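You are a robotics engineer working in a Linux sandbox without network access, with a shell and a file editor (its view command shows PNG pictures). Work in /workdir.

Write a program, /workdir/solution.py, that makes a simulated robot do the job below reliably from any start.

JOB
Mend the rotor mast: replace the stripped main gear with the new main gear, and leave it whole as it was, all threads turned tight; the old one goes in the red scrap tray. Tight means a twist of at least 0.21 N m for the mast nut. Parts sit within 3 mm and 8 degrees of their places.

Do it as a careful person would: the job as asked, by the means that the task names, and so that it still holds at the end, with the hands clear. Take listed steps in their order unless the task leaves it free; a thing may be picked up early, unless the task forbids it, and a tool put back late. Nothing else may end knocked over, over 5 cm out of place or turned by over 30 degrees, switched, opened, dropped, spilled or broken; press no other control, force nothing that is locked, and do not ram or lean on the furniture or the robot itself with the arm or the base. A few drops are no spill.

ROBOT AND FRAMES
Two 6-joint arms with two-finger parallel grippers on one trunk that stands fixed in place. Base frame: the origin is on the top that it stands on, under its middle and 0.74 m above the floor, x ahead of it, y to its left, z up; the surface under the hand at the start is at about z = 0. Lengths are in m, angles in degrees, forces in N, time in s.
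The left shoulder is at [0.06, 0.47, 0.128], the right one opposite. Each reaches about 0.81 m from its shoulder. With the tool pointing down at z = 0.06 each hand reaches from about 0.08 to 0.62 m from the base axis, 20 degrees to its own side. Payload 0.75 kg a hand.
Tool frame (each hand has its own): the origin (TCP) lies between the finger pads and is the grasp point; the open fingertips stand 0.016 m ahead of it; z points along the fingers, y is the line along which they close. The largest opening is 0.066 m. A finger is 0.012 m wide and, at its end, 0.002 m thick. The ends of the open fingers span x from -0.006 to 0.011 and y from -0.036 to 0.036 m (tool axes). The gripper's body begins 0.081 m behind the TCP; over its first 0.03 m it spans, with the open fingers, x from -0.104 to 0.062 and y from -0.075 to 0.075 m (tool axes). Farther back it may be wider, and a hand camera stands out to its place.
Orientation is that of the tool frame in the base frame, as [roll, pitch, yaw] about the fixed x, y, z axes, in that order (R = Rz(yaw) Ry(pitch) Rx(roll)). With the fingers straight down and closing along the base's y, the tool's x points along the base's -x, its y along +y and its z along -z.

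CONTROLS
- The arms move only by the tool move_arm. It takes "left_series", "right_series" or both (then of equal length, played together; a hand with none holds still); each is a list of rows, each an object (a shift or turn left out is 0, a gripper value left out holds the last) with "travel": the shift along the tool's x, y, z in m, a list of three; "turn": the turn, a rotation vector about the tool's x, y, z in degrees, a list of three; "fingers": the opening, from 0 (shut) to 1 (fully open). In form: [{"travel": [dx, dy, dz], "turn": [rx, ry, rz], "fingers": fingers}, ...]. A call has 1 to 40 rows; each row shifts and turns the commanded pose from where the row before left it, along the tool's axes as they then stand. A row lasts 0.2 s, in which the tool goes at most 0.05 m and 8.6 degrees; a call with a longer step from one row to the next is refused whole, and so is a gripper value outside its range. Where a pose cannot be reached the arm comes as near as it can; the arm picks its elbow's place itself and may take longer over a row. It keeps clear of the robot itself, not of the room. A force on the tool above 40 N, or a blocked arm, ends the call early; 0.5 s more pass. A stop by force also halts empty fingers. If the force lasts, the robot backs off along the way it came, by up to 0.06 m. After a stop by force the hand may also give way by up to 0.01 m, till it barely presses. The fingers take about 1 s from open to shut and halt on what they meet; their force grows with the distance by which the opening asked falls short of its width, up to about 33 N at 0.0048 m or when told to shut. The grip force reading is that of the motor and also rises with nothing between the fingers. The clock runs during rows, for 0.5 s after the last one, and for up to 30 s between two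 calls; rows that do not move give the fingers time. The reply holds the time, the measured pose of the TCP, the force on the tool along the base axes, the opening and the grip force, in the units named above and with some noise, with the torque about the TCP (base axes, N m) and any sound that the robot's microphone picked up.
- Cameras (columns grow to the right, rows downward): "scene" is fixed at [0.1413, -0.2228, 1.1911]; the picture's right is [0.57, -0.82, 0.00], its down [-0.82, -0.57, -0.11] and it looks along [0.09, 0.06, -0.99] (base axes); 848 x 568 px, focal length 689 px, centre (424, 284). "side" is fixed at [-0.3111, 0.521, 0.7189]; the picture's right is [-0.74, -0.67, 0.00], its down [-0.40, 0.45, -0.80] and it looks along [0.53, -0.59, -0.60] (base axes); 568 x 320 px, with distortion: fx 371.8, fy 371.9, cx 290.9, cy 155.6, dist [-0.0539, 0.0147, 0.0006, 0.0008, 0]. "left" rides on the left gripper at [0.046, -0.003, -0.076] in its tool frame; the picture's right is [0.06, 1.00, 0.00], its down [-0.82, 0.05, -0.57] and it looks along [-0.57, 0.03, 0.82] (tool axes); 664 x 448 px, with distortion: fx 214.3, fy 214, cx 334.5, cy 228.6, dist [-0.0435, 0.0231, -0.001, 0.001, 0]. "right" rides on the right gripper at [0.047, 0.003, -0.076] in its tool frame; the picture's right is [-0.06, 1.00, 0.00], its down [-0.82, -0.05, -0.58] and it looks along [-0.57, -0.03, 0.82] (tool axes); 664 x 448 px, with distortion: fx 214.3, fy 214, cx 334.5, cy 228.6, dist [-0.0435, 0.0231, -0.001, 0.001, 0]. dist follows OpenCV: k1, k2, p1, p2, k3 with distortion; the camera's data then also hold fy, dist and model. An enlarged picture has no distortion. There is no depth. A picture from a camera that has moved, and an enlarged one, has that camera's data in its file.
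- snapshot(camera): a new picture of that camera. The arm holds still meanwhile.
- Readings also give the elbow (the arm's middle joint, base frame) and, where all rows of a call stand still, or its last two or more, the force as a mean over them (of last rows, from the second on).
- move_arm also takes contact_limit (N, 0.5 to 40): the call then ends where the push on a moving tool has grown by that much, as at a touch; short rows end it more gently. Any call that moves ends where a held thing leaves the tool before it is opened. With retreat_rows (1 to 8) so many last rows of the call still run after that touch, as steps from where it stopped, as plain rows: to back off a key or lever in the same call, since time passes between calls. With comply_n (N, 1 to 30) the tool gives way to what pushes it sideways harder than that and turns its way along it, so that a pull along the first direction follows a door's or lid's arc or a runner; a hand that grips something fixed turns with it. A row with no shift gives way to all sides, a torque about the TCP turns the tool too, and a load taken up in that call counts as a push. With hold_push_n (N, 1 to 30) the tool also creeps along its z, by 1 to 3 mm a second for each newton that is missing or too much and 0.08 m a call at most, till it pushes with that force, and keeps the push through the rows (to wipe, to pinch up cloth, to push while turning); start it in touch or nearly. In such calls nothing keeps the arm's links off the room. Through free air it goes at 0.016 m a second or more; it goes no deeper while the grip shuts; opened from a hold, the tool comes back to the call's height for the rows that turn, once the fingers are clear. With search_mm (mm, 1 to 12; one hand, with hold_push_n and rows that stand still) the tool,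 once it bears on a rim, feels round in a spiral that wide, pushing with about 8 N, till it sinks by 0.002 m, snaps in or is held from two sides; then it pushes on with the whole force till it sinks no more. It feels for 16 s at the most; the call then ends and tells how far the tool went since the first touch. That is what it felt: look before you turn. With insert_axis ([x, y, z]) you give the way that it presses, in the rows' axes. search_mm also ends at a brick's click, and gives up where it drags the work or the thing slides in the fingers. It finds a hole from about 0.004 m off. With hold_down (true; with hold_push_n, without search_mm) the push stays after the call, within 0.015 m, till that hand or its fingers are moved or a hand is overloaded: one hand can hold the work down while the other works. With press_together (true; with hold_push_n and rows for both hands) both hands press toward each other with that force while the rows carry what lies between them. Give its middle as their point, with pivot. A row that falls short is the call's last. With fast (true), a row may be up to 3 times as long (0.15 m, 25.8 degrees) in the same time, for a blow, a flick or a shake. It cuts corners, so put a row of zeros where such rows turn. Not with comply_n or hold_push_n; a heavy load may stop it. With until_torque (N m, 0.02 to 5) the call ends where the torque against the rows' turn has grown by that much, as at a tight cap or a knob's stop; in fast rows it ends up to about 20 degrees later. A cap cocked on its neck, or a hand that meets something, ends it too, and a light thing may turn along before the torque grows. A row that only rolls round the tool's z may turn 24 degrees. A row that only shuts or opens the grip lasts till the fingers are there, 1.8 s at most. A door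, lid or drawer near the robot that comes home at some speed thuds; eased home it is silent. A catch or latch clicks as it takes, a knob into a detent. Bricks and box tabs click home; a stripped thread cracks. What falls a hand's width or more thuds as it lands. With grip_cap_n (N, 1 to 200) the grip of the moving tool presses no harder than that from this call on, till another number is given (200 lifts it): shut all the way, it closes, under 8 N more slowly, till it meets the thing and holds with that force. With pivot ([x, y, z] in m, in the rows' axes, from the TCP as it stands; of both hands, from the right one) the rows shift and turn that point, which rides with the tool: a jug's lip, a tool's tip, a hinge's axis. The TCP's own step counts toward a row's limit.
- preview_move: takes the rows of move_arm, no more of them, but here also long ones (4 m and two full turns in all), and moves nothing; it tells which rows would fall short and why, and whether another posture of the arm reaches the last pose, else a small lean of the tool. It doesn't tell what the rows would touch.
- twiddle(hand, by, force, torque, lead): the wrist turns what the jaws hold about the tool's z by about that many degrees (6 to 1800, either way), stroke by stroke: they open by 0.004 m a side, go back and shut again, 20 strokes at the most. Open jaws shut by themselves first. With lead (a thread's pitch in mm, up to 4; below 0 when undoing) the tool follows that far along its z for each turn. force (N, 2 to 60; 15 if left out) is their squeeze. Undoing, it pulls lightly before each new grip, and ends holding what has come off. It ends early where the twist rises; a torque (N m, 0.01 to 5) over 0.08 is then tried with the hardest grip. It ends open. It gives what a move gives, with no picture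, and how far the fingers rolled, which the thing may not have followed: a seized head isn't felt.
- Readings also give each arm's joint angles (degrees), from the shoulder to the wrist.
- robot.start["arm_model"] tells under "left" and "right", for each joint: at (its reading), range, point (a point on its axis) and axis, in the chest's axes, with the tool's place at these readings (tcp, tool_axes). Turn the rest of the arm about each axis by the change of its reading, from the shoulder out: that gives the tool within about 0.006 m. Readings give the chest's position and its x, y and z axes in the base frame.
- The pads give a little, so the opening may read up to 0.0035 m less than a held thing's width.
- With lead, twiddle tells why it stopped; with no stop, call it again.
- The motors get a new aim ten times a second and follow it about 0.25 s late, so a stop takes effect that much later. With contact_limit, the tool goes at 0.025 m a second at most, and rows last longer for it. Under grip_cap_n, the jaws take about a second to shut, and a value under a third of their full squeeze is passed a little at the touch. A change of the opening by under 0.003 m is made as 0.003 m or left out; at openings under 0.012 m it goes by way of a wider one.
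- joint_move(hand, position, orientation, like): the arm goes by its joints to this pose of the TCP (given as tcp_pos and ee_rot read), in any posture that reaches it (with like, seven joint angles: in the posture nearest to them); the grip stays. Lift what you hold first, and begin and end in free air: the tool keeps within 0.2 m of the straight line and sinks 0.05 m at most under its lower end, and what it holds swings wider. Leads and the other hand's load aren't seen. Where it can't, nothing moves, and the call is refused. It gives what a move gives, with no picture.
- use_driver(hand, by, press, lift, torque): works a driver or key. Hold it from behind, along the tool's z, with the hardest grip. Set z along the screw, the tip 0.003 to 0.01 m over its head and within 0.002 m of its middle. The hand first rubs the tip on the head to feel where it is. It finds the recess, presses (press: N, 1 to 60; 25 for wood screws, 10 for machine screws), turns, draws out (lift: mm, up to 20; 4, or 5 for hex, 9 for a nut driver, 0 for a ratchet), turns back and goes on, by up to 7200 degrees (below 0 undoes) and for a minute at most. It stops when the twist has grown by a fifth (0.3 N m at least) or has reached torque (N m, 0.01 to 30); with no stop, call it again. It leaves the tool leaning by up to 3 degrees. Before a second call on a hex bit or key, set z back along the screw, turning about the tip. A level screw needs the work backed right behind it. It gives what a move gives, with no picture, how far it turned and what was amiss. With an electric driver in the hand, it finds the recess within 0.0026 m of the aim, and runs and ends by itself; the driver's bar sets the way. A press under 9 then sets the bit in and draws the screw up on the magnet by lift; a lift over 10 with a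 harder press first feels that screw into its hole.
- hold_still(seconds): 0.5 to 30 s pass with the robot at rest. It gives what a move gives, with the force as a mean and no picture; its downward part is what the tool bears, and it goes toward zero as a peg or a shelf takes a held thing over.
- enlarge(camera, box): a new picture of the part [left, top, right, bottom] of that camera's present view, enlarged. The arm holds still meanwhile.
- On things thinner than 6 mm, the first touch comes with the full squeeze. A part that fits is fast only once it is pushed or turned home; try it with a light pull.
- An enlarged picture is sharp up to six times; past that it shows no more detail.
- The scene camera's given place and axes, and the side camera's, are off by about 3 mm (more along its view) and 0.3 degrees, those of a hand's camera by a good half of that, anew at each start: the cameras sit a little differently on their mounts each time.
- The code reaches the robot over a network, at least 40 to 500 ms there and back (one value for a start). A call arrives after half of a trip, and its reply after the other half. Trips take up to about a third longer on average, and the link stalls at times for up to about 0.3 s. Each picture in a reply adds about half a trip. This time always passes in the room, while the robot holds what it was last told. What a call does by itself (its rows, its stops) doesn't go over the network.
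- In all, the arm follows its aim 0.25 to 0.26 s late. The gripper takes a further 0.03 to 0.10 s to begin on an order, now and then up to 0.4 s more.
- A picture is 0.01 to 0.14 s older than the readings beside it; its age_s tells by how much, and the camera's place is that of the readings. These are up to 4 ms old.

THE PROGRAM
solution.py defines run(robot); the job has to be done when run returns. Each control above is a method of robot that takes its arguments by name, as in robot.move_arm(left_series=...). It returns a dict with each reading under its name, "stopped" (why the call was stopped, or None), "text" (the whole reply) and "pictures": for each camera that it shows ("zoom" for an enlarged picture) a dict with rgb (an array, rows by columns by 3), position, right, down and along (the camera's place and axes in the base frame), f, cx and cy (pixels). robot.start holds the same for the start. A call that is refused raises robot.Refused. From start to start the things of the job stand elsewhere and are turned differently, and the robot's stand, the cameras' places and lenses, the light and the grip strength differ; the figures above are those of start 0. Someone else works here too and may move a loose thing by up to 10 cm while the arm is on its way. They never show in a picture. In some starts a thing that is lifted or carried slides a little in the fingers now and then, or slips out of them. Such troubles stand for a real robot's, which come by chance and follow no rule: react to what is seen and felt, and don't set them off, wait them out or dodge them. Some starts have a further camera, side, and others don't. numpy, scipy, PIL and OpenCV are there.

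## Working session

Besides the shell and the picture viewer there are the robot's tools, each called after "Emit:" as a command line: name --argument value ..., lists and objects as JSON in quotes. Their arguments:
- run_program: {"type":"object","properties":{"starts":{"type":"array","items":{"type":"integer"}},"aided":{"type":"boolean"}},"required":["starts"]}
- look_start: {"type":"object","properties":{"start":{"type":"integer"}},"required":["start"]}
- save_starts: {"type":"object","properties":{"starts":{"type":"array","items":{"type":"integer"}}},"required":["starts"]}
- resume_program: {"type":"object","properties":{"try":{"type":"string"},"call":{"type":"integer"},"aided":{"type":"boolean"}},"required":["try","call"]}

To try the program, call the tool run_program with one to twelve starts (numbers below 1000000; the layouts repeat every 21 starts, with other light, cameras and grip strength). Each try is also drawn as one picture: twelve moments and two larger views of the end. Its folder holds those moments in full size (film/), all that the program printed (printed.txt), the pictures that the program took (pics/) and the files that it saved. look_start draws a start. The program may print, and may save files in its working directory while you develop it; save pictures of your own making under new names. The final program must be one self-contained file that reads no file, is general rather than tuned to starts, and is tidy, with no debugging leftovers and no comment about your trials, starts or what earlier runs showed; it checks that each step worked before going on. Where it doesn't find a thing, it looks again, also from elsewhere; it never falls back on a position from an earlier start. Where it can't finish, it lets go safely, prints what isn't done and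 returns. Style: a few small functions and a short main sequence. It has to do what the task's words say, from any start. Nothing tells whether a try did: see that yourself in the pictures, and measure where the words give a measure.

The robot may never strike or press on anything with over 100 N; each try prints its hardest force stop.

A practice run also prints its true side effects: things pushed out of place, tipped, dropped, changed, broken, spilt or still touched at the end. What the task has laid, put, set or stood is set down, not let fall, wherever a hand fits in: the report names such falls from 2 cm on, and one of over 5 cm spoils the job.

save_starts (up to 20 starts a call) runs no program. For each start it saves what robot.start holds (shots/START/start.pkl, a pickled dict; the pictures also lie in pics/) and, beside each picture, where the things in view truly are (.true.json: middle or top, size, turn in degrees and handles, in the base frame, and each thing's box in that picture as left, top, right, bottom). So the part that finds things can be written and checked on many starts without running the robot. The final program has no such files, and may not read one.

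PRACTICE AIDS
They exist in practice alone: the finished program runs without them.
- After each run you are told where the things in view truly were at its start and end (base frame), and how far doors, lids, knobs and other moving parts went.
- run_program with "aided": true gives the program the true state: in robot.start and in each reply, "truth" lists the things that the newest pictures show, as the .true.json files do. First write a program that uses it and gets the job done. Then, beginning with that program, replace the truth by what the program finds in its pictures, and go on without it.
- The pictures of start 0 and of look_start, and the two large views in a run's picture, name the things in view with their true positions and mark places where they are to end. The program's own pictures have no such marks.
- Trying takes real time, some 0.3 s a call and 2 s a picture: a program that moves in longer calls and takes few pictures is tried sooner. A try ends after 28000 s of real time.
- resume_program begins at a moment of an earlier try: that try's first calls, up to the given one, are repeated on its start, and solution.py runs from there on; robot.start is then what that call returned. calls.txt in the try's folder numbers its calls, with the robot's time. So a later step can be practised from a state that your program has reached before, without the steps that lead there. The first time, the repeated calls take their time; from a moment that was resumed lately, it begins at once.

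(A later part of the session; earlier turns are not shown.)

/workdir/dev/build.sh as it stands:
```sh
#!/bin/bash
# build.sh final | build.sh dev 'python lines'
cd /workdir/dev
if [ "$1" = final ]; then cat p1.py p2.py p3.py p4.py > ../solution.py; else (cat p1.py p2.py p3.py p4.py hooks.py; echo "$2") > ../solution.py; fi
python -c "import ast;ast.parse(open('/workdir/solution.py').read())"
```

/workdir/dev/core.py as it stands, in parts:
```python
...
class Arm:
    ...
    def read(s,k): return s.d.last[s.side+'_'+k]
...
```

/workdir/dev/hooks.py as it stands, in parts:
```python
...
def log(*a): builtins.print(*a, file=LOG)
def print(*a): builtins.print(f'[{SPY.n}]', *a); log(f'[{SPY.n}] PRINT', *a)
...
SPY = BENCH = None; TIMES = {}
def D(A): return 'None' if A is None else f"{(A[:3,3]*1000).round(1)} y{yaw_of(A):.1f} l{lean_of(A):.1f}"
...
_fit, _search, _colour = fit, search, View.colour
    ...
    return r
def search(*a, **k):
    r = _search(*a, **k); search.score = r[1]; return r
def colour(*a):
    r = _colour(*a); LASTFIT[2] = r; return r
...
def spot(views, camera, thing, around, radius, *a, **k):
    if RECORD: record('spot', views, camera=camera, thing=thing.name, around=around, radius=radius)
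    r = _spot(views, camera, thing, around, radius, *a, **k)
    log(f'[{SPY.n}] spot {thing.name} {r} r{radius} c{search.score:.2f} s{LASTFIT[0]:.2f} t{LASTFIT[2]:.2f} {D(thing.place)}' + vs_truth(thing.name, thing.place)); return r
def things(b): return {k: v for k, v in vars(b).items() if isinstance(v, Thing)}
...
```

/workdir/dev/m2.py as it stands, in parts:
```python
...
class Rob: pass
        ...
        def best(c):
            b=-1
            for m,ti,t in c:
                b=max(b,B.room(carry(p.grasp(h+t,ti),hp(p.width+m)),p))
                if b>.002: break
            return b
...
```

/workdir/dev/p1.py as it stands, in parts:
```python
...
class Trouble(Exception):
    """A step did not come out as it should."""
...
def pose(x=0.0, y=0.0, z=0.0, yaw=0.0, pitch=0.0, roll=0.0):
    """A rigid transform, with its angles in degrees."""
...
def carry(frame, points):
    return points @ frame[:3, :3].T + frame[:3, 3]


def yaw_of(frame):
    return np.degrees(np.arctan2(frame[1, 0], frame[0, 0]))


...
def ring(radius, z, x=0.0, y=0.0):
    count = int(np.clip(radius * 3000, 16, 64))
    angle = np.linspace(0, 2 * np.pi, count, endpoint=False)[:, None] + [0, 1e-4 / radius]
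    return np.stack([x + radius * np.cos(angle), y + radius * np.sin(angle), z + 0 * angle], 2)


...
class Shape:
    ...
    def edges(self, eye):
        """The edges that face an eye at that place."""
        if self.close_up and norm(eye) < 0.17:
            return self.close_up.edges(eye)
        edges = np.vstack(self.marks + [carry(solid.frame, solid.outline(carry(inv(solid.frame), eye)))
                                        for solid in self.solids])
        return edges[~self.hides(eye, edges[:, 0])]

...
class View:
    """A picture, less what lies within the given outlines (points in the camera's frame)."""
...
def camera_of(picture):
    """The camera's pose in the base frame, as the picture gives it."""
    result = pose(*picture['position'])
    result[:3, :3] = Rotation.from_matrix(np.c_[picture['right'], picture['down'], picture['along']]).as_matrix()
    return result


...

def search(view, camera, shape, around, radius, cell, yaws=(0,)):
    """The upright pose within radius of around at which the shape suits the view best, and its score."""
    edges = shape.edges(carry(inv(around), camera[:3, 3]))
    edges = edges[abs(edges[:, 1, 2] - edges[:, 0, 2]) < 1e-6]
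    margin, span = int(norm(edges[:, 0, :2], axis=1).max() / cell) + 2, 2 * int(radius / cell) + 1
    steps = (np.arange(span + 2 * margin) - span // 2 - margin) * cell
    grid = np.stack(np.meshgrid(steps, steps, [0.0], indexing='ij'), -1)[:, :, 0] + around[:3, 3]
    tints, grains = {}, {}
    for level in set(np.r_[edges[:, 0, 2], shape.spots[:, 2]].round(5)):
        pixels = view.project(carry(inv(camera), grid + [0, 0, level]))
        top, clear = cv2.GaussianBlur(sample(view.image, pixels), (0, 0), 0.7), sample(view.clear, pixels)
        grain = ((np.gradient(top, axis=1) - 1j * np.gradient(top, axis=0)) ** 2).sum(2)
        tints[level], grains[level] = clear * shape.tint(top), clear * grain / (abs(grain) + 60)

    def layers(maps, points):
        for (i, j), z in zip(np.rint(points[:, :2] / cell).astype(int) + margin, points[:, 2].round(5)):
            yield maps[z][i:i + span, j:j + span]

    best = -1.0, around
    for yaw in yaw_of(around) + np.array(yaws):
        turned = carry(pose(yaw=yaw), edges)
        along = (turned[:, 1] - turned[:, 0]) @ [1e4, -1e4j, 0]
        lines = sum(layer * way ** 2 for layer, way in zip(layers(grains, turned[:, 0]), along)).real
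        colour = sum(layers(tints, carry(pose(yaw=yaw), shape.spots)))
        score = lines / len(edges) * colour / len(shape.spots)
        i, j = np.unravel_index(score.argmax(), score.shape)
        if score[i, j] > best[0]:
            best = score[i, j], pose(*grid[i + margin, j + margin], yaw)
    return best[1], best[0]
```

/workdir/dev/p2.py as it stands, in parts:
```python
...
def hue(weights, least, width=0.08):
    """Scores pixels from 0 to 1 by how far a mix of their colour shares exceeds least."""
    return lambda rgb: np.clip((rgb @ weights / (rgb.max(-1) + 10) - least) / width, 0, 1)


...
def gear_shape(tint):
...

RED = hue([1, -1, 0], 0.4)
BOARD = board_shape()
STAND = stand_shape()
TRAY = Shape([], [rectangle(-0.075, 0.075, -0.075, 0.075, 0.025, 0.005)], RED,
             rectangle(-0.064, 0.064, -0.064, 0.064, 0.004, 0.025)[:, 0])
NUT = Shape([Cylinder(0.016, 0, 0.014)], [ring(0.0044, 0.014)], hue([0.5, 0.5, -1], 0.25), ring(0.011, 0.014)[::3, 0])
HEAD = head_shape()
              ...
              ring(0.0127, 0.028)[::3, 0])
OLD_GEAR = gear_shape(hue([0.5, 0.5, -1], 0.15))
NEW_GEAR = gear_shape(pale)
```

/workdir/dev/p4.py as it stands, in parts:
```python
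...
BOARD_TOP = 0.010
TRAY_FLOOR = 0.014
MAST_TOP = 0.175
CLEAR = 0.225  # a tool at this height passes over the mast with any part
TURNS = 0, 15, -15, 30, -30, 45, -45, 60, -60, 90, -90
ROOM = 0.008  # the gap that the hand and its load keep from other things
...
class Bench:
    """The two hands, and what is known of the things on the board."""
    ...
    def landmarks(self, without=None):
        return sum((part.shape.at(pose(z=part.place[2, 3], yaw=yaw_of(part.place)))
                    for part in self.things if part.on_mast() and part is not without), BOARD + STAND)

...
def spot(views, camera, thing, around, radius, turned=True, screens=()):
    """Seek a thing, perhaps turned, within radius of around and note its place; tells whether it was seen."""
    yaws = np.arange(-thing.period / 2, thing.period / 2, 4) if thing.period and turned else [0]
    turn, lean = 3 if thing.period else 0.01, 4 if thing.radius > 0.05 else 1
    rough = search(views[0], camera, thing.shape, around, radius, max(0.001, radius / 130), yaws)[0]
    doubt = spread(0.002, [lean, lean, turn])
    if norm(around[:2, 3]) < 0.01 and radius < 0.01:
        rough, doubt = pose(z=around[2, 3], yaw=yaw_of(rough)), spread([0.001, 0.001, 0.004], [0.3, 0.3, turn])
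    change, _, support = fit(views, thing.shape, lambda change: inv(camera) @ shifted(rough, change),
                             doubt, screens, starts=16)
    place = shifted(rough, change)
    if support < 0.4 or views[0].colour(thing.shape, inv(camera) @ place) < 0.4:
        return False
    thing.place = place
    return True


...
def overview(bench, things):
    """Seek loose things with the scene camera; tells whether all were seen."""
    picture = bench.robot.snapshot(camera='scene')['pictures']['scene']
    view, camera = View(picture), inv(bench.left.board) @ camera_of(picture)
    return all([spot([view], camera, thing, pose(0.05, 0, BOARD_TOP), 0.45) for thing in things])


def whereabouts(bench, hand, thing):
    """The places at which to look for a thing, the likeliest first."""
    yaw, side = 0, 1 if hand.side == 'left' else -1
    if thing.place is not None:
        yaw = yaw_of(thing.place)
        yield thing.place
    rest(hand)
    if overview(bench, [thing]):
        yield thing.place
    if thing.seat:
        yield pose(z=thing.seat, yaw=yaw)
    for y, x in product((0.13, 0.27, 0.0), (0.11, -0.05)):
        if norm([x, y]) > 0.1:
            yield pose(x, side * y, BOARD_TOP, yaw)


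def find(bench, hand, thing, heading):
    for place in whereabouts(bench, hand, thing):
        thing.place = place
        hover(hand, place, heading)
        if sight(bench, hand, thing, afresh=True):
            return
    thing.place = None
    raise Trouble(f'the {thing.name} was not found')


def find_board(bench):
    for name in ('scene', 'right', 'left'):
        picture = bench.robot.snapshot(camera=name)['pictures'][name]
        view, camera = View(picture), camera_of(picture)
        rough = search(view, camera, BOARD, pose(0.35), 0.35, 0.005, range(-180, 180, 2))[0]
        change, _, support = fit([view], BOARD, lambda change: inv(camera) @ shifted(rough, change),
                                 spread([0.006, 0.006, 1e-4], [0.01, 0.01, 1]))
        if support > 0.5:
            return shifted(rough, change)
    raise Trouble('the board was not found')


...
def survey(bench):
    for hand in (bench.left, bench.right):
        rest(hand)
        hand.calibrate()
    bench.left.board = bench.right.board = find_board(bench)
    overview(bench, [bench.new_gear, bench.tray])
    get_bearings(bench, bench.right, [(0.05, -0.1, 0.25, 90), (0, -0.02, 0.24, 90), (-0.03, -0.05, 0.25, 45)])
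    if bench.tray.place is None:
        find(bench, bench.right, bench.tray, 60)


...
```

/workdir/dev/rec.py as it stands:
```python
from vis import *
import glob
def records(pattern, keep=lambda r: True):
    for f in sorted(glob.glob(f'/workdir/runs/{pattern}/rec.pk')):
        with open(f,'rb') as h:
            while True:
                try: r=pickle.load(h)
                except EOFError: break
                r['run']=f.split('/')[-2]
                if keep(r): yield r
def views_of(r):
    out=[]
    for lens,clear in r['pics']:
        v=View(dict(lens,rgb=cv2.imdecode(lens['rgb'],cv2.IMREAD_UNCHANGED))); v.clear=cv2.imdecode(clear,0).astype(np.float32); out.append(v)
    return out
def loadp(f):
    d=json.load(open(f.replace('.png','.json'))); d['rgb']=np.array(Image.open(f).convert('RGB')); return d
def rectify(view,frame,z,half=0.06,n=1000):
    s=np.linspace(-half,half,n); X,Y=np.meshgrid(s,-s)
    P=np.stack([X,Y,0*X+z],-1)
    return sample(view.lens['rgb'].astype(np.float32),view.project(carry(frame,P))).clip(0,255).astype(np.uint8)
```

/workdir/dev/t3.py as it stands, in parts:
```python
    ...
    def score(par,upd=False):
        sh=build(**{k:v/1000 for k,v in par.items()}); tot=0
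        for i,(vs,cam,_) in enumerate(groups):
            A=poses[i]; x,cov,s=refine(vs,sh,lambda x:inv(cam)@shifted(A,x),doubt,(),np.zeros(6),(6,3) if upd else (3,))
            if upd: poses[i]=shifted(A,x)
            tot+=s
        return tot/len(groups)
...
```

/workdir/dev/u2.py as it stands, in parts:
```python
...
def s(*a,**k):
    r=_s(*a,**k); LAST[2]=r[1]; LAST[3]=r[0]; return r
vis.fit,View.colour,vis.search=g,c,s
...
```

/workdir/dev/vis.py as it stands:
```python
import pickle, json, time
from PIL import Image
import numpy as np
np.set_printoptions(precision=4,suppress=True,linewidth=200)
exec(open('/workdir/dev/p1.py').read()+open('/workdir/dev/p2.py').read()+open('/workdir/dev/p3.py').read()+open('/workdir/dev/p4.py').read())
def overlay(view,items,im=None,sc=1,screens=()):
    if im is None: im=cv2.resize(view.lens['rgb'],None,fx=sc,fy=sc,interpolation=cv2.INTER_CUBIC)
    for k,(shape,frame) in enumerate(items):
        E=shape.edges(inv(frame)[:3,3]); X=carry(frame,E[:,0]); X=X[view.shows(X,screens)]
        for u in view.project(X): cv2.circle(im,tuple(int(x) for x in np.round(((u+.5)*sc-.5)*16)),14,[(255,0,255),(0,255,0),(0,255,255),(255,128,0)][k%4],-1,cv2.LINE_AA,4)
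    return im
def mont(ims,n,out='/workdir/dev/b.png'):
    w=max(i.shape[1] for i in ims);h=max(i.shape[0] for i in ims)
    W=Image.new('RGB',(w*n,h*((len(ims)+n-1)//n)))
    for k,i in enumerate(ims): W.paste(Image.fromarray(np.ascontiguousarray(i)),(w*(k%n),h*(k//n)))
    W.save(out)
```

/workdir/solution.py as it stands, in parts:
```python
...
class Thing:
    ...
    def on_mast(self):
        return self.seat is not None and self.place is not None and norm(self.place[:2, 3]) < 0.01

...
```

```bash
cd /workdir/dev && mkdir -p old/v031 && cp p?.py hooks.py old/v031/ && python - <<'E'
import re
def sub(f,a,b):
    s=open(f).read(); assert s.count(a)==1,(f,a,s.count(a)); open(f,'w').write(s.replace(a,b))
sub('p1.py','''def search(view, camera, shape, around, radius, cell, yaws=(0,)):
    """The upright pose within radius of around at which the shape suits the view best, and its score."""
''','''def search(view, camera, shape, around, area, cell, yaws):
    """The upright pose at which the shape suits the view best: between the area's two corners, at the height
    of around, and turned from it by one of the yaws."""
''')
sub('p1.py','''    margin, span = int(norm(edges[:, 0, :2], axis=1).max() / cell) + 2, 2 * int(radius / cell) + 1
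    steps = (np.arange(span + 2 * margin) - span // 2 - margin) * cell
    grid = np.stack(np.meshgrid(steps, steps, [0.0], indexing='ij'), -1)[:, :, 0] + around[:3, 3]
''','''    margin, spans = int(norm(edges[:, 0, :2], axis=1).max() / cell) + 2, np.rint(np.ptp(area, 0) / cell).astype(int) + 1
    steps = [low + np.arange(-margin, span + margin) * cell for low, span in zip(area[0], spans)]
    grid = np.stack(np.meshgrid(*steps, around[2, 3], indexing='ij'), -1)[:, :, 0]
''')
sub('p1.py','maps[z][i:i + span, j:j + span]','maps[z][i:i + spans[0], j:j + spans[1]]')
sub('p1.py','    return best[1], best[0]\n','    return best[1]\n')
sub('p2.py',"hue([0.5, 0.5, -1], 0.25), ring(0.011","hue([0.5, 0.5, -1], 0.10), ring(0.011")
sub('p4.py','''MAST_TOP = 0.175
''','''MAST_TOP = 0.175
WORK_AREA = (-0.19, -0.45), (0.235, 0.45)  # loose things lie between these corners, even when shifted
''')
sub('p4.py','''    """Seek a thing, perhaps turned, within radius of around and note its place; tells whether it was seen."""
''','''    """Seek a thing, perhaps turned, within radius of around and note its place; tells whether it was seen.
    The wider the search, the clearer the match has to be; the gears have faint edges at best."""
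''')
sub('p4.py','''    rough = search(views[0], camera, thing.shape, around, radius, max(0.001, radius / 130), yaws)[0]
''','''    area = np.clip(around[:2, 3] + [[-radius], [radius]], *WORK_AREA)
    rough = search(views[0], camera, thing.shape, around, area, max(0.001, radius / 130), yaws)
''')
sub('p4.py','''    if support < 0.4 or views[0]''','''    least = 0.4 if radius < 0.02 else 0.45 if thing.shape in (OLD_GEAR, NEW_GEAR) else 0.55
    if support < least or views[0]''')
sub('p4.py',"search(view, camera, BOARD, pose(0.35), 0.35, 0.005, range(-180, 180, 2))[0]","search(view, camera, BOARD, pose(0.35), [(0, -0.35), (0.7, 0.35)], 0.005, range(-180, 180, 2))")
sub('hooks.py','''def search(*a, **k):
    r = _search(*a, **k); search.score = r[1]; return r
''','')
sub('hooks.py',' c{search.score:.2f}',' c0')
E
cat > u3.py <<'E'
from rec import *
import vis,sys
class R: start={'arm_model':{'left':0,'right':0}}
vis.Hand=lambda *a:None
LAST=[0,0]
_f,_c=vis.fit,View.colour
def g(*a,**k):
    r=_f(*a,**k); LAST[0]=r[2]; return r
def c(*a):
    r=_c(*a); LAST[1]=r; return r
vis.fit,View.colour=g,c
for run in sys.argv[1:]:
  fs=sorted(glob.glob(f'/workdir/runs/{run}/pics/*_scene.png'))
  for f in fs[3:]:
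    class Rb:
        def snapshot(s,camera): return {'pictures':{'scene':loadp(f)}}
    B=Bench(R); B.robot=Rb(); board=vis.find_board(B)
    class H: pass
    B.left=H(); B.left.board=board
    print(f[14:],'board',board[:3,3].round(3))
    for name in ('nut','head','swashplate','block','old_gear','new_gear','tray'):
        th=getattr(B,name); th.place=None; LAST[1]=-1; t=time.process_time()
        ok=vis.overview(B,[th]); print('  ',name,ok,np.round(LAST,2),None if th.place is None else (th.place[:3,3].round(3),round(yaw_of(th.place))),f'{time.process_time()-t:.1f}s')
E
python u3.py 031_start201; for d in ../runs/0{22,23,24,25,28,30,31}_*; do n=$(ls $d/pics | grep -c 'scene.png'); [ $n -gt 3 ] && echo $d $n; done
```

```text
031_start201/pics/445_scene.png board [ 0.269 -0.08  -0.   ]
   nut True [0.93 1.  ] (array([ 0.1  , -0.112,  0.01 ]), 0) 0.2s
   head False [0.71 0.07] None 1.2s
   swashplate False [ 0.41 -1.  ] None 1.2s
   block False [ 0.38 -1.  ] None 0.2s
   old_gear True [0.79 1.  ] (array([ 0.019, -0.249,  0.011]), -1) 1.4s
   new_gear True [0.52 0.93] (array([ 0.01 , -0.002,  0.01 ]), 2) 1.4s
   tray True [0.96 0.95] (array([ 0.012, -0.247,  0.009]), 0) 0.5s
031_start201/pics/463_scene.png board [ 0.269 -0.08  -0.   ]
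   nut True [0.93 1.  ] (array([ 0.1  , -0.113,  0.01 ]), 0) 0.2s
   head False [0.73 0.02] None 1.2s
   swashplate False [ 0.4 -1. ] None 1.2s
   block False [ 0.46 -1.  ] None 0.3s
   old_gear True [0.8 1. ] (array([ 0.019, -0.249,  0.011]), -1) 1.4s
   new_gear True [0.52 0.93] (array([ 0.01 , -0.002,  0.01 ]), 2) 1.5s
   tray True [0.96 0.95] (array([ 0.012, -0.247,  0.009]), 0) 0.5s
../runs/022_start10 4
../runs/023_start28 4
../runs/031_start201 5
```

```bash
cd /workdir/dev && diff old/v031/p1.py p1.py; diff old/v031/p2.py p2.py; diff old/v031/p4.py p4.py; cat p?.py | awk 'length>120'; cmp <(cat old/v031/p?.py) ../solution.py && echo "solution.py = v031"
```

```text
281,282c281,283
< def search(view, camera, shape, around, radius, cell, yaws=(0,)):
<     """The upright pose within radius of around at which the shape suits the view best, and its score."""
---
> def search(view, camera, shape, around, area, cell, yaws):
>     """The upright pose at which the shape suits the view best: between the area's two corners, at the height
>     of around, and turned from it by one of the yaws."""
285,287c286,288
<     margin, span = int(norm(edges[:, 0, :2], axis=1).max() / cell) + 2, 2 * int(radius / cell) + 1
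<     steps = (np.arange(span + 2 * margin) - span // 2 - margin) * cell
<     grid = np.stack(np.meshgrid(steps, steps, [0.0], indexing='ij'), -1)[:, :, 0] + around[:3, 3]
---
>     margin, spans = int(norm(edges[:, 0, :2], axis=1).max() / cell) + 2, np.rint(np.ptp(area, 0) / cell).astype(int) + 1
>     steps = [low + np.arange(-margin, span + margin) * cell for low, span in zip(area[0], spans)]
>     grid = np.stack(np.meshgrid(*steps, around[2, 3], indexing='ij'), -1)[:, :, 0]
297c298
<             yield maps[z][i:i + span, j:j + span]
---
>             yield maps[z][i:i + spans[0], j:j + spans[1]]
309c310
<     return best[1], best[0]
---
>     return best[1]
88c88
< NUT = Shape([Cylinder(0.016, 0, 0.014)], [ring(0.0044, 0.014)], hue([0.5, 0.5, -1], 0.25), ring(0.011, 0.014)[::3, 0])
---
> NUT = Shape([Cylinder(0.016, 0, 0.014)], [ring(0.0044, 0.014)], hue([0.5, 0.5, -1], 0.10), ring(0.011, 0.014)[::3, 0])
7a8
> WORK_AREA = (-0.19, -0.45), (0.235, 0.45)  # loose things lie between these corners, even when shifted
121c122,123
<     """Seek a thing, perhaps turned, within radius of around and note its place; tells whether it was seen."""
---
>     """Seek a thing, perhaps turned, within radius of around and note its place; tells whether it was seen.
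>     The wider the search, the clearer the match has to be; the gears have faint edges at best."""
124c126,127
<     rough = search(views[0], camera, thing.shape, around, radius, max(0.001, radius / 130), yaws)[0]
---
>     area = np.clip(around[:2, 3] + [[-radius], [radius]], *WORK_AREA)
>     rough = search(views[0], camera, thing.shape, around, area, max(0.001, radius / 130), yaws)
131c134,135
<     if support < 0.4 or views[0].colour(thing.shape, inv(camera) @ place) < 0.4:
---
>     least = 0.4 if radius < 0.02 else 0.45 if thing.shape in (OLD_GEAR, NEW_GEAR) else 0.55
>     if support < least or views[0].colour(thing.shape, inv(camera) @ place) < 0.4:
186c190
<         rough = search(view, camera, BOARD, pose(0.35), 0.35, 0.005, range(-180, 180, 2))[0]
---
>         rough = search(view, camera, BOARD, pose(0.35), [(0, -0.35), (0.7, 0.35)], 0.005, range(-180, 180, 2))
solution.py = v031
```

```bash
cd /workdir/dev && sed -i 's/r=_s(\*a,\*\*k); LAST\[2\]=r\[1\]; LAST\[3\]=r\[0\]; return r/r=_s(*a,**k); LAST[3]=r; return r/; s/Pool(4)/Pool(2)/' u2.py && time python u2.py '0[23][023]_*' 'NUT.tint'
```

```text
nut True 82 accepted 81 sup [0.5  0.77 0.82 0.88 0.89] col [-1.   0.8  1.   1.   1. ] score [0. 0. 0. 0. 0.]
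nut False 283 accepted 22 sup [0.   0.08 0.24 0.69 0.72] col [-1.   -1.   -1.    0.62  0.99] score [0. 0. 0. 0. 0.]
nut [0.69 0.63 0.  ] 022_start0 277 [-0.038 -0.122]
nut [0.68 0.82 0.  ] 022_start11 288 [-0.037 -0.122]
nut [0.68 0.52 0.  ] 022_start15 430 [-0.037 -0.123]
nut [0.67 0.68 0.  ] 022_start2 279 [-0.037 -0.12 ]
nut [0.71 0.49 0.  ] 022_start3 373 [-0.039 -0.122]
nut [0.69 0.53 0.  ] 022_start6 329 [-0.038 -0.122]
nut [0.68 0.68 0.  ] 022_start8 274 [-0.038 -0.122]
nut [0.69 0.59 0.  ] 022_start9 325 [-0.039 -0.121]
nut [0.67 0.48 0.  ] 022_start9 349 [-0.038 -0.12 ]
nut [0.69 0.79 0.  ] 023_start12 283 [-0.038 -0.122]
nut [0.72 0.47 0.  ] 023_start14 283 [-0.037 -0.12 ]
nut [0.69 0.99 0.  ] 023_start18 282 [-0.039 -0.123]
nut [0.69 0.95 0.  ] 023_start22 287 [-0.037 -0.122]
nut [0.69 0.97 0.  ] 023_start24 310 [-0.037 -0.122]
nut [0.7  0.96 0.  ] 023_start25 289 [-0.039 -0.121]
nut [0.69 0.93 0.  ] 023_start36 287 [-0.039 -0.122]
nut [0.7  0.79 0.  ] 023_start50 329 [-0.037 -0.123]
nut [0.67 0.96 0.  ] 030_start101 285 [-0.037 -0.122]
nut [0.69 0.46 0.  ] 030_start107 281 [-0.038 -0.122]
nut [0.68 0.81 0.  ] 030_start108 297 [-0.039 -0.122]
nut [0.71 0.95 0.  ] 030_start109 283 [-0.038 -0.122]
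nut [0.69 0.88 0.  ] 030_start110 283 [-0.038 -0.122]
real	0m56.867s
user	1m44.225s
sys	0m3.883s
```

```bash
cd /workdir/dev && python - <<'E'
def sub(f,a,b):
    s=open(f).read(); assert s.count(a)==1,(f,a,s.count(a)); open(f,'w').write(s.replace(a,b))
sub('p2.py',"hue([0.5, 0.5, -1], 0.10), ring(0.011","YELLOW, ring(0.011")
sub('p2.py',"gear_shape(hue([0.5, 0.5, -1], 0.15))","gear_shape(YELLOW)")
sub('p2.py',"RED = hue([1, -1, 0], 0.4)\n","RED = hue([1, -1, 0], 0.4)\nYELLOW = hue([0, 1, -1], 0.1)\n")
E
python u2.py '0[23][023]_*' 'NUT.tint'
cat > u4.py <<'E'
# replay every recorded spot call with the present code, against the truth
from rec import *
import collections,sys,vis
from multiprocessing import Pool
cv2.setNumThreads(1)
NAMES = {'stripped gear': 'stripped main gear', 'new gear': 'main gear'}
HALF = {'mast nut': .007, 'rotor head': .0145, 'swashplate': .018, 'bearing block': .014, 'stripped gear': .014, 'new gear': .014, 'scrap tray': .0125}
class R: start={'arm_model':{'left':0,'right':0}}
vis.Hand=lambda *a:None
LAST=[0,0]
_f,_c=vis.fit,View.colour
def g(*a,**k):
    r=_f(*a,**k); LAST[0]=r[2]; return r
def c(*a):
    r=_c(*a); LAST[1]=r; return r
vis.fit,View.colour=g,c
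def job(r):
    B=Bench(R); T={t.name:t for t in B.things}; th=T[r['thing']]
    t=r['truth'].get(NAMES.get(r['thing'],r['thing']))
    for k,v in r['places'].items(): getattr(B,k).place=v
    far=r['camera'][2,3]>.25 or r['radius']>.02; LAST[1]=-1
    ok=vis.spot(views_of(r),r['camera'],th,r['around'],r['radius'],far,[(B.landmarks(th),inv(r['camera']))] if r['radius']<.2 else ())
    err=np.nan
    if ok and t: err=norm((carry(th.place,np.array([-.004*(th.name=='swashplate'),0,HALF[th.name]]))+[*r['site'],0]-t['centre'])[:2])*1000
    off=np.nan if not t else abs(np.array(t['centre'][:2])-r['site']-r['around'][:2,3]).max()
    return (r['thing'],r['radius']),ok,LAST[0],LAST[1],err,r['run'],r['n'],off
if __name__=='__main__':
    rs=list(records(sys.argv[1],lambda r:r['thing'] in sys.argv[2].split(',') and (r['thing']!='mast nut' or r['radius']>.007 or r['n']%3==0)))
    with Pool(2) as P: res=P.map(job,rs,4)
    for k in sorted({x[0] for x in res}):
        a=np.array([x[2:5] for x in res if x[0]==k and x[1]])
        print(k,len(a),'sup',np.percentile(a[:,0],[0,50]).round(2),'col',np.percentile(a[:,1],[0,50]).round(2),'err',np.nanpercentile(a[:,2],[50,100]).round(1))
    for x in res:
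        if not x[1]: print('rejected',x)
E
time python u4.py '030_*' 'mast nut,stripped gear,scrap tray'
```

```text
nut True 85 accepted 83 sup [0.5  0.77 0.82 0.88 0.9 ] col [-1.    0.78  1.    1.    1.  ] score [0. 0. 0. 0. 0.]
nut False 280 accepted 0 sup [0.   0.08 0.21 0.37 0.54] col [-1. -1. -1. -1. -1.] score [0. 0. 0. 0. 0.]
('mast nut', 0.006) 62 sup [0.69 0.81] col [1. 1.] err [0.5 1.6]
('mast nut', 0.01) 12 sup [0.57 0.8 ] col [1. 1.] err [0.6 1.5]
('mast nut', 0.12) 12 sup [0.79 0.84] col [0.6 1. ] err [0.8 1.3]
('scrap tray', 0.12) 24 sup [0.9  0.96] col [0.79 1.  ] err [0.4 3.5]
('scrap tray', 0.45) 12 sup [0.91 0.94] col [1. 1.] err [4.2 5.6]
('stripped gear', 0.006) 24 sup [0.54 0.62] col [0.88 0.93] err [0.3 1.2]
('stripped gear', 0.12) 12 sup [0.62 0.68] col [1. 1.] err [0.6 1.2]
real	0m44.459s
user	1m25.206s
sys	0m1.213s
```

```bash
cd /workdir/dev && cat >> hooks.py <<'E'
FORCE = 0
_whereabouts, _overview = whereabouts, overview
def whereabouts(bench, hand, thing):
    skip = FORCE and thing.place is not None and not thing.on_mast()
    for k, place in enumerate(_whereabouts(bench, hand, thing)):
        log(f'[{SPY.n}] whereabouts {thing.name} {k} {D(place)}', 'skipped' if skip and k == 0 else '')
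        if not (skip and k == 0): yield place
def overview(bench, things):
    return FORCE < 2 and _overview(bench, things)
E
./build.sh dev 'VERBOSE=1; FORCE=1; PICS=False' && tail -2 ../solution.py
```

```text
    return FORCE < 2 and _overview(bench, things)
VERBOSE=1; FORCE=1; PICS=False
```

Emit:
run_program --starts '[201,208,209,204]' --aided true

```text
start 201: the program ran to its end; ended at 847 s after 509 calls; force stops 0; side effects: none; picture: runs/032_start201/film.png
truly, at the start (base frame, m): main gear middle [0.231, 0.144, 0.024], turned -115.0 degrees; bearing block middle [0.27, -0.08, 0.088], turned -90.0 degrees; swashplate middle [0.266, -0.08, 0.12], turned -90.0 degrees; rotor head middle [0.27, -0.08, 0.152], turned -90.0 degrees; mast nut middle [0.27, -0.08, 0.174], turned -90.0 degrees; stripped main gear middle [0.27, -0.08, 0.06], turned -90.0 degrees; red scrap tray inside top [0.285, -0.33, 0.014], turned -90.0 degrees; blue tool box lid middle [0.623, 0.355, 0.27], turned to -0.0 degrees (shut 0.0, open 100.0); scrap tray middle [0.285, -0.33, 0.023], turned -90.0 degrees; mast stand middle [0.27, -0.08, 0.093], turned -90.0 degrees; blue tool box middle [0.63, 0.352, 0.115], turned 65.0 degrees; rotor project board middle [0.325, -0.08, 0.01], turned -90.0 degrees; rotor leaflet middle [0.609, -0.366, 0.133], turned -89.0 degrees
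truly, at the end (base frame, m): main gear middle [0.27, -0.081, 0.06], turned -90.0 degrees; bearing block middle [0.27, -0.081, 0.088], turned -91.0 degrees; swashplate middle [0.272, -0.076, 0.12], turned 150.0 degrees; rotor head middle [0.27, -0.081, 0.152], turned -90.0 degrees; mast nut middle [0.27, -0.08, 0.174], turned -92.0 degrees; stripped main gear middle [0.288, -0.328, 0.028], turned -90.0 degrees; red scrap tray inside top [0.285, -0.33, 0.014], turned -90.0 degrees; scrap tray middle [0.285, -0.33, 0.023], turned -90.0 degrees; blue tool box lid middle [0.623, 0.355, 0.27], turned to -0.0 degrees (shut 0.0, open 100.0); rotor leaflet middle [0.609, -0.366, 0.133], turned -89.0 degrees; blue tool box middle [0.63, 0.352, 0.115], turned 65.0 degrees
truly, parts that move: blue tool box lid turns from 0 (shut) to 100 (open) degrees: -0 at the start, -0 to -0 on the way, -0 at the end

start 208: the program ran to its end; ended at 992 s after 527 calls; force stops 0; side effects: none; picture: runs/032_start208/film.png
truly, at the start (base frame, m): main gear middle [0.186, 0.215, 0.023], turned 94.0 degrees; swashplate middle [0.266, -0.08, 0.12], turned -90.0 degrees; rotor head middle [0.27, -0.08, 0.152], turned -90.0 degrees; mast nut middle [0.27, -0.08, 0.174], turned -90.0 degrees; stripped main gear middle [0.27, -0.08, 0.06], turned -90.0 degrees; red scrap tray inside top [0.285, -0.33, 0.014], turned -90.0 degrees; mast stand middle [0.27, -0.08, 0.093], turned -90.0 degrees; scrap tray middle [0.285, -0.33, 0.023], turned -90.0 degrees; rotor project board middle [0.325, -0.08, 0.01], turned -90.0 degrees; blue tool box lid middle [0.623, 0.355, 0.27], turned to -0.0 degrees (shut 0.0, open 100.0); blue tool box middle [0.63, 0.352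, 0.115], turned 65.0 degrees; rotor leaflet middle [0.598, -0.389, 0.133], turned -92.0 degrees
truly, at the end (base frame, m): main gear middle [0.27, -0.081, 0.06], turned 90.0 degrees; bearing block middle [0.27, -0.08, 0.088], turned -90.0 degrees; swashplate middle [0.272, -0.076, 0.12], turned 150.0 degrees; rotor head middle [0.271, -0.08, 0.152], turned -90.0 degrees; mast nut middle [0.27, -0.08, 0.174], turned -120.0 degrees; stripped main gear middle [0.288, -0.327, 0.028], turned -90.0 degrees; red scrap tray inside top [0.285, -0.33, 0.014], turned -90.0 degrees; scrap tray middle [0.285, -0.33, 0.023], turned -90.0 degrees; blue tool box lid middle [0.623, 0.355, 0.27], turned to -0.0 degrees (shut 0.0, open 100.0); rotor leaflet middle [0.598, -0.389, 0.133], turned -92.0 degrees; blue tool box middle [0.63, 0.352, 0.115], turned 65.0 degrees; mast stand middle [0.27, -0.08, 0.093], turned -90.0 degrees
truly, parts that move: blue tool box lid turns from 0 (shut) to 100 (open) degrees: -0 at the start, -0 to -0 on the way, -0 at the end
[237] the new gear is not where it was

start 209: the program ran to its end; ended at 985 s after 509 calls; force stops 0; side effects: none; picture: runs/032_start209/film.png
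truly, at the start (base frame, m): main gear middle [0.26, 0.219, 0.024], turned -130.0 degrees; swashplate middle [0.266, -0.08, 0.12], turned -90.0 degrees; rotor head middle [0.27, -0.08, 0.152], turned -90.0 degrees; mast nut middle [0.27, -0.08, 0.174], turned -90.0 degrees; stripped main gear middle [0.27, -0.08, 0.06], turned -90.0 degrees; red scrap tray inside top [0.285, -0.33, 0.014], turned -90.0 degrees; mast stand middle [0.27, -0.08, 0.093], turned -90.0 degrees; scrap tray middle [0.285, -0.33, 0.023], turned -90.0 degrees; rotor project board middle [0.325, -0.08, 0.01], turned -90.0 degrees; rotor leaflet middle [0.603, -0.378, 0.133], turned -90.0 degrees; blue tool box lid middle [0.623, 0.355, 0.27], turned to -0.0 degrees (shut 0.0, open 100.0)
truly, at the end (base frame, m): main gear middle [0.27, -0.08, 0.06], turned -90.0 degrees; bearing block middle [0.27, -0.08, 0.088], turned -90.0 degrees; swashplate middle [0.272, -0.077, 0.12], turned 150.0 degrees; rotor head middle [0.27, -0.081, 0.152], turned -90.0 degrees; mast nut middle [0.27, -0.08, 0.174], turned -137.0 degrees; stripped main gear middle [0.287, -0.328, 0.028], turned -90.0 degrees; red scrap tray inside top [0.285, -0.33, 0.014], turned -90.0 degrees; scrap tray middle [0.285, -0.33, 0.023], turned -90.0 degrees; blue tool box lid middle [0.623, 0.355, 0.27], turned to -0.0 degrees (shut 0.0, open 100.0); rotor leaflet middle [0.603, -0.378, 0.133], turned -90.0 degrees; blue tool box middle [0.631, 0.352, 0.115], turned 65.0 degrees; mast stand middle [0.27, -0.08, 0.093], turned -90.0 degrees
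truly, parts that move: blue tool box lid turns from 0 (shut) to 100 (open) degrees: -0 at the start, -0 to -0 on the way, -0 at the end

start 204: the program ran to its end; ended at 869 s after 511 calls; force stops 0; side effects: none; picture: runs/032_start204/film.png
truly, at the start (base frame, m): main gear middle [0.321, 0.178, 0.024], turned 168.0 degrees; bearing block middle [0.27, -0.03, 0.088], turned -90.0 degrees; swashplate middle [0.266, -0.03, 0.12], turned -90.0 degrees; rotor head middle [0.27, -0.03, 0.152], turned -90.0 degrees; mast nut middle [0.27, -0.03, 0.174], turned -90.0 degrees; stripped main gear middle [0.27, -0.03, 0.06], turned -90.0 degrees; red scrap tray inside top [0.285, -0.28, 0.014], turned -90.0 degrees; blue tool box lid middle [0.623, 0.405, 0.27], turned to -0.0 degrees (shut 0.0, open 100.0); scrap tray middle [0.285, -0.28, 0.023], turned -90.0 degrees; blue tool box middle [0.631, 0.402, 0.115], turned 65.0 degrees; mast stand middle [0.27, -0.03, 0.093], turned -90.0 degrees; rotor project board middle [0.325, -0.03, 0.01], turned -90.0 degrees; rotor leaflet middle [0.567, -0.391, 0.133], turned -90.0 degrees
truly, at the end (base frame, m): main gear middle [0.27, -0.031, 0.06], turned 90.0 degrees; bearing block middle [0.269, -0.031, 0.088], turned -90.0 degrees; swashplate middle [0.271, -0.027, 0.12], turned 150.0 degrees; rotor head middle [0.27, -0.031, 0.152], turned -90.0 degrees; mast nut middle [0.27, -0.031, 0.174], turned -118.0 degrees; stripped main gear middle [0.288, -0.274, 0.028], turned -90.0 degrees; red scrap tray inside top [0.285, -0.28, 0.014], turned -90.0 degrees; scrap tray middle [0.285, -0.28, 0.023], turned -90.0 degrees; blue tool box lid middle [0.623, 0.405, 0.27], turned to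 -0.0 degrees (shut 0.0, open 100.0); rotor leaflet middle [0.567, -0.391, 0.133], turned -90.0 degrees; blue tool box middle [0.631, 0.402, 0.115], turned 65.0 degrees
truly, parts that move: blue tool box lid turns from 0 (shut) to 100 (open) degrees: -0 at the start, -0 to -0 on the way, -0 at the end
```

```bash
cd /workdir/dev && python - <<'E'
def sub(f,a,b):
    s=open(f).read(); assert s.count(a)==1,(f,a,s.count(a)); open(f,'w').write(s.replace(a,b))
sub('p4.py','''def overview(bench, things):
    """Seek loose things with the scene camera; tells whether all were seen."""
    picture = bench.robot.snapshot(camera='scene')['pictures']['scene']
    view, camera = View(picture), inv(bench.left.board) @ camera_of(picture)
    return all([spot([view], camera, thing, pose(0.05, 0, BOARD_TOP), 0.45) for thing in things])
''','''def overview(bench, thing, yaw=0):
    """Seek a loose thing, likeliest at that yaw, with the scene camera; tells whether it was seen."""
    picture = bench.robot.snapshot(camera='scene')['pictures']['scene']
    return spot([View(picture)], inv(bench.left.board) @ camera_of(picture), thing, pose(z=BOARD_TOP, yaw=yaw), 0.45)
''')
sub('p4.py','    if overview(bench, [thing]):\n','    if overview(bench, thing, yaw):\n')
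sub('p4.py','''def find(bench, hand, thing, heading):
    for place''','''def find(bench, hand, thing, heading):
    last = thing.place
    for place''')
sub('p4.py','''    thing.place = None
    raise Trouble(f'the {thing.name} was not found')''','''    thing.place = last
    raise Trouble(f'the {thing.name} was not found')''')
sub('p4.py','''    overview(bench, [bench.new_gear, bench.tray])
''','''    for thing in (bench.new_gear, bench.tray):
        overview(bench, thing)
''')
sub('hooks.py','''def overview(bench, things):
    return FORCE < 2 and _overview(bench, things)''','''def overview(*a):
    return FORCE < 2 and _overview(*a)''')
E
grep -h -E "whereabouts|r0.45" ../runs/032_start20{1,4}/log.txt | cut -c1-160 | head -60; ./build.sh dev 'VERBOSE=1; FORCE=2; PICS=False'
```

```text
[10] spot new gear True r0.45 c0 s0.66 t1.00 [-39.  224.5  10.8] y-23.8 l1.1 |est-true [-0.3  0.5  0.8] ty-25.0 tt0
[10] spot scrap tray True r0.45 c0 s0.96 t1.00 [  12.8 -247.5    8.7] y-0.3 l3.7 |est-true [-1.4  2.6 -1.8] ty0.0 tt0
[70] whereabouts mast nut 0 [ -0.3   0.4 174.1] y0.0 l0.0 
[91] whereabouts rotor head 0 [  0.   0. 138.] y0.0 l0.0 
[118] whereabouts swashplate 0 [  0.   0. 102.] y0.0 l0.0 
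[143] whereabouts bearing block 0 [ 0.  0. 74.] y0.0 l0.0 
[171] whereabouts scrap tray 0 [  12.8 -247.5    8.7] y-0.3 l3.7 skipped
[176] spot scrap tray True r0.45 c0 s0.95 t1.00 [  12.7 -247.6    8.7] y-0.3 l3.9 |est-true [-1.4  2.5 -1.8] ty0.0 tt0
[176] whereabouts scrap tray 1 [  12.7 -247.6    8.7] y-0.3 l3.9 
[179] whereabouts stripped gear 0 [ 0.  0. 46.] y0.0 l0.0 
[204] whereabouts scrap tray 0 [  14.  -250.9    5. ] y0.0 l0.2 skipped
[209] spot scrap tray True r0.45 c0 s0.96 t0.95 [  12.2 -246.8    8.8] y0.3 l2.3 |est-true [-3.3  3.  -1.7] ty0.0 tt0
[209] whereabouts scrap tray 1 [  12.2 -246.8    8.8] y0.3 l2.3 
[212] whereabouts stripped gear 0 [  17.3 -247.9   14. ] y0.3 l0.0 skipped
[216] spot stripped gear True r0.45 c0 s0.80 t1.00 [  19.4 -248.6   10.7] y-0.9 l1.3 |est-true [ 1.2 -0.4 -3.3] ty0.0 tt0
[216] whereabouts stripped gear 1 [  19.4 -248.6   10.7] y-0.9 l1.3 
[228] whereabouts new gear 0 [-39.  224.5  10.8] y-23.8 l1.1 skipped
[231] spot new gear True r0.45 c0 s0.65 t1.00 [-39.  224.5  10.8] y-23.7 l0.8 |est-true [-0.1  0.5  0.8] ty-25.0 tt0
[231] whereabouts new gear 1 [-39.  224.5  10.8] y-23.7 l0.8 
[257] whereabouts new gear 0 [ 69.9 200.   10. ] y0.1 l0.0 skipped
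[261] spot new gear True r0.45 c0 s0.65 t1.00 [ 70.5 200.1  10.5] y1.8 l2.2 |est-true [ 0.4 -0.4  0.5] ty1.0 tt0
[261] whereabouts new gear 1 [ 70.5 200.1  10.5] y1.8 l2.2 
[296] whereabouts bearing block 0 [ -39.5 -124.7   10. ] y-89.7 l0.0 skipped
[298] spot bearing block False r0.45 c0 s0.41 t-1.00 [ -39.5 -124.7   10. ] y-89.7 l0.0 |est-true [0.5 0.3 0. ] ty-90.0 tt0
[298] whereabouts bearing block 1 [ 0.  0. 74.] y-89.7 l0.0 
[301] whereabouts bearing block 2 [ 110. -130.   10.] y-89.7 l0.0 
[304] whereabouts bearing block 3 [ -50. -130.   10.] y-89.7 l0.0 
[340] whereabouts swashplate 0 [  39.8 -125.2   10. ] y-90.2 l0.0 skipped
[342] spot swashplate True r0.45 c0 s0.82 t1.00 [  40.6 -126.3    9.4] y29.8 l0.1 |est-true [-2.8 -6.3 -0.6] ty-90.0 tt0
[342] whereabouts swashplate 1 [  40.6 -126.3    9.4] y29.8 l0.1 
[375] whereabouts rotor head 0 [131.2 -68.9  10. ] y-0.1 l0.0 skipped
[377] spot rotor head False r0.45 c0 s0.85 t0.35 [131.2 -68.9  10. ] y-0.1 l0.0 |est-true [ 0.2  1.1 -0.5] ty0.0 tt0
[377] whereabouts rotor head 1 [  0.   0. 138.] y-0.1 l0.0 
[380] whereabouts rotor head 2 [ 110. -130.   10.] y-0.1 l0.0 
[412] whereabouts mast nut 0 [ 134.7 -199.2   10. ] y-0.2 l0.0 skipped
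[414] spot mast nut True r0.45 c0 s0.92 t1.00 [ 135.  -200.8    9.7] y0.0 l0.1 |est-true [ 0.1 -0.8 -0.3] ty150.0 tt0
[414] whereabouts mast nut 1 [ 135.  -200.8    9.7] y0.0 l0.1 
[10] spot new gear True r0.45 c0 s0.77 t1.00 [ 51.3 207.9  10.3] y77.7 l1.6 |est-true [-0.  -0.1  0.3] ty258.0 tt0
[10] spot scrap tray True r0.45 c0 s0.91 t1.00 [  11.6 -246.3    9.5] y-0.8 l3.4 |est-true [-2.9  4.3 -1. ] ty0.0 tt0
[71] whereabouts mast nut 0 [ -0.1  -0.  174.2] y0.0 l0.0 
[95] whereabouts rotor head 0 [  0.   0. 138.] y0.0 l0.0 
[121] whereabouts swashplate 0 [  0.   0. 102.] y0.0 l0.0 
[146] whereabouts bearing block 0 [ 0.  0. 74.] y0.0 l0.0 
[173] whereabouts scrap tray 0 [  11.6 -246.3    9.5] y-0.8 l3.4 skipped
[178] spot scrap tray True r0.45 c0 s0.90 t1.00 [  11.6 -246.4    9.6] y-0.6 l3.3 |est-true [-3.   4.1 -1. ] ty0.0 tt0
[178] whereabouts scrap tray 1 [  11.6 -246.4    9.6] y-0.6 l3.3 
[181] whereabouts stripped gear 0 [ 0.  0. 46.] y0.0 l0.0 
[207] whereabouts scrap tray 0 [  13.8 -247.     6.3] y-0.1 l2.8 skipped
[212] spot scrap tray True r0.45 c0 s0.90 t1.00 [  15.6 -246.7   10. ] y0.5 l4.0 |est-true [ 0.2  2.5 -0.6] ty0.0 tt0
[212] whereabouts scrap tray 1 [  15.6 -246.7   10. ] y0.5 l4.0 
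[215] whereabouts stripped gear 0 [  16.7 -244.1   14. ] y-0.6 l0.0 skipped
[219] spot stripped gear True r0.45 c0 s0.79 t1.00 [  19.1 -245.4   10.3] y0.7 l1.8 |est-true [ 0.8 -1.1 -3.7] ty0.0 tt0
[219] whereabouts stripped gear 1 [  19.1 -245.4   10.3] y0.7 l1.8 
[231] whereabouts new gear 0 [ 51.3 207.9  10.3] y77.7 l1.6 skipped
[234] spot new gear True r0.45 c0 s0.76 t1.00 [ 51.3 208.   10.3] y77.6 l1.6 |est-true [-0.1 -0.1  0.3] ty258.0 tt0
[234] whereabouts new gear 1 [ 51.3 208.   10.3] y77.6 l1.6 
[262] whereabouts new gear 0 [ 71.4 199.6  10. ] y0.1 l0.0 skipped
[266] spot new gear True r0.45 c0 s0.76 t1.00 [ 71.9 200.1  10.3] y1.5 l1.8 |est-true [-0.4 -0.1  0.3] ty181.0 tt0
[266] whereabouts new gear 1 [ 71.9 200.1  10.3] y1.5 l1.8 
[302] whereabouts bearing block 0 [ -39.4 -124.6   10. ] y-89.9 l0.0 skipped
```

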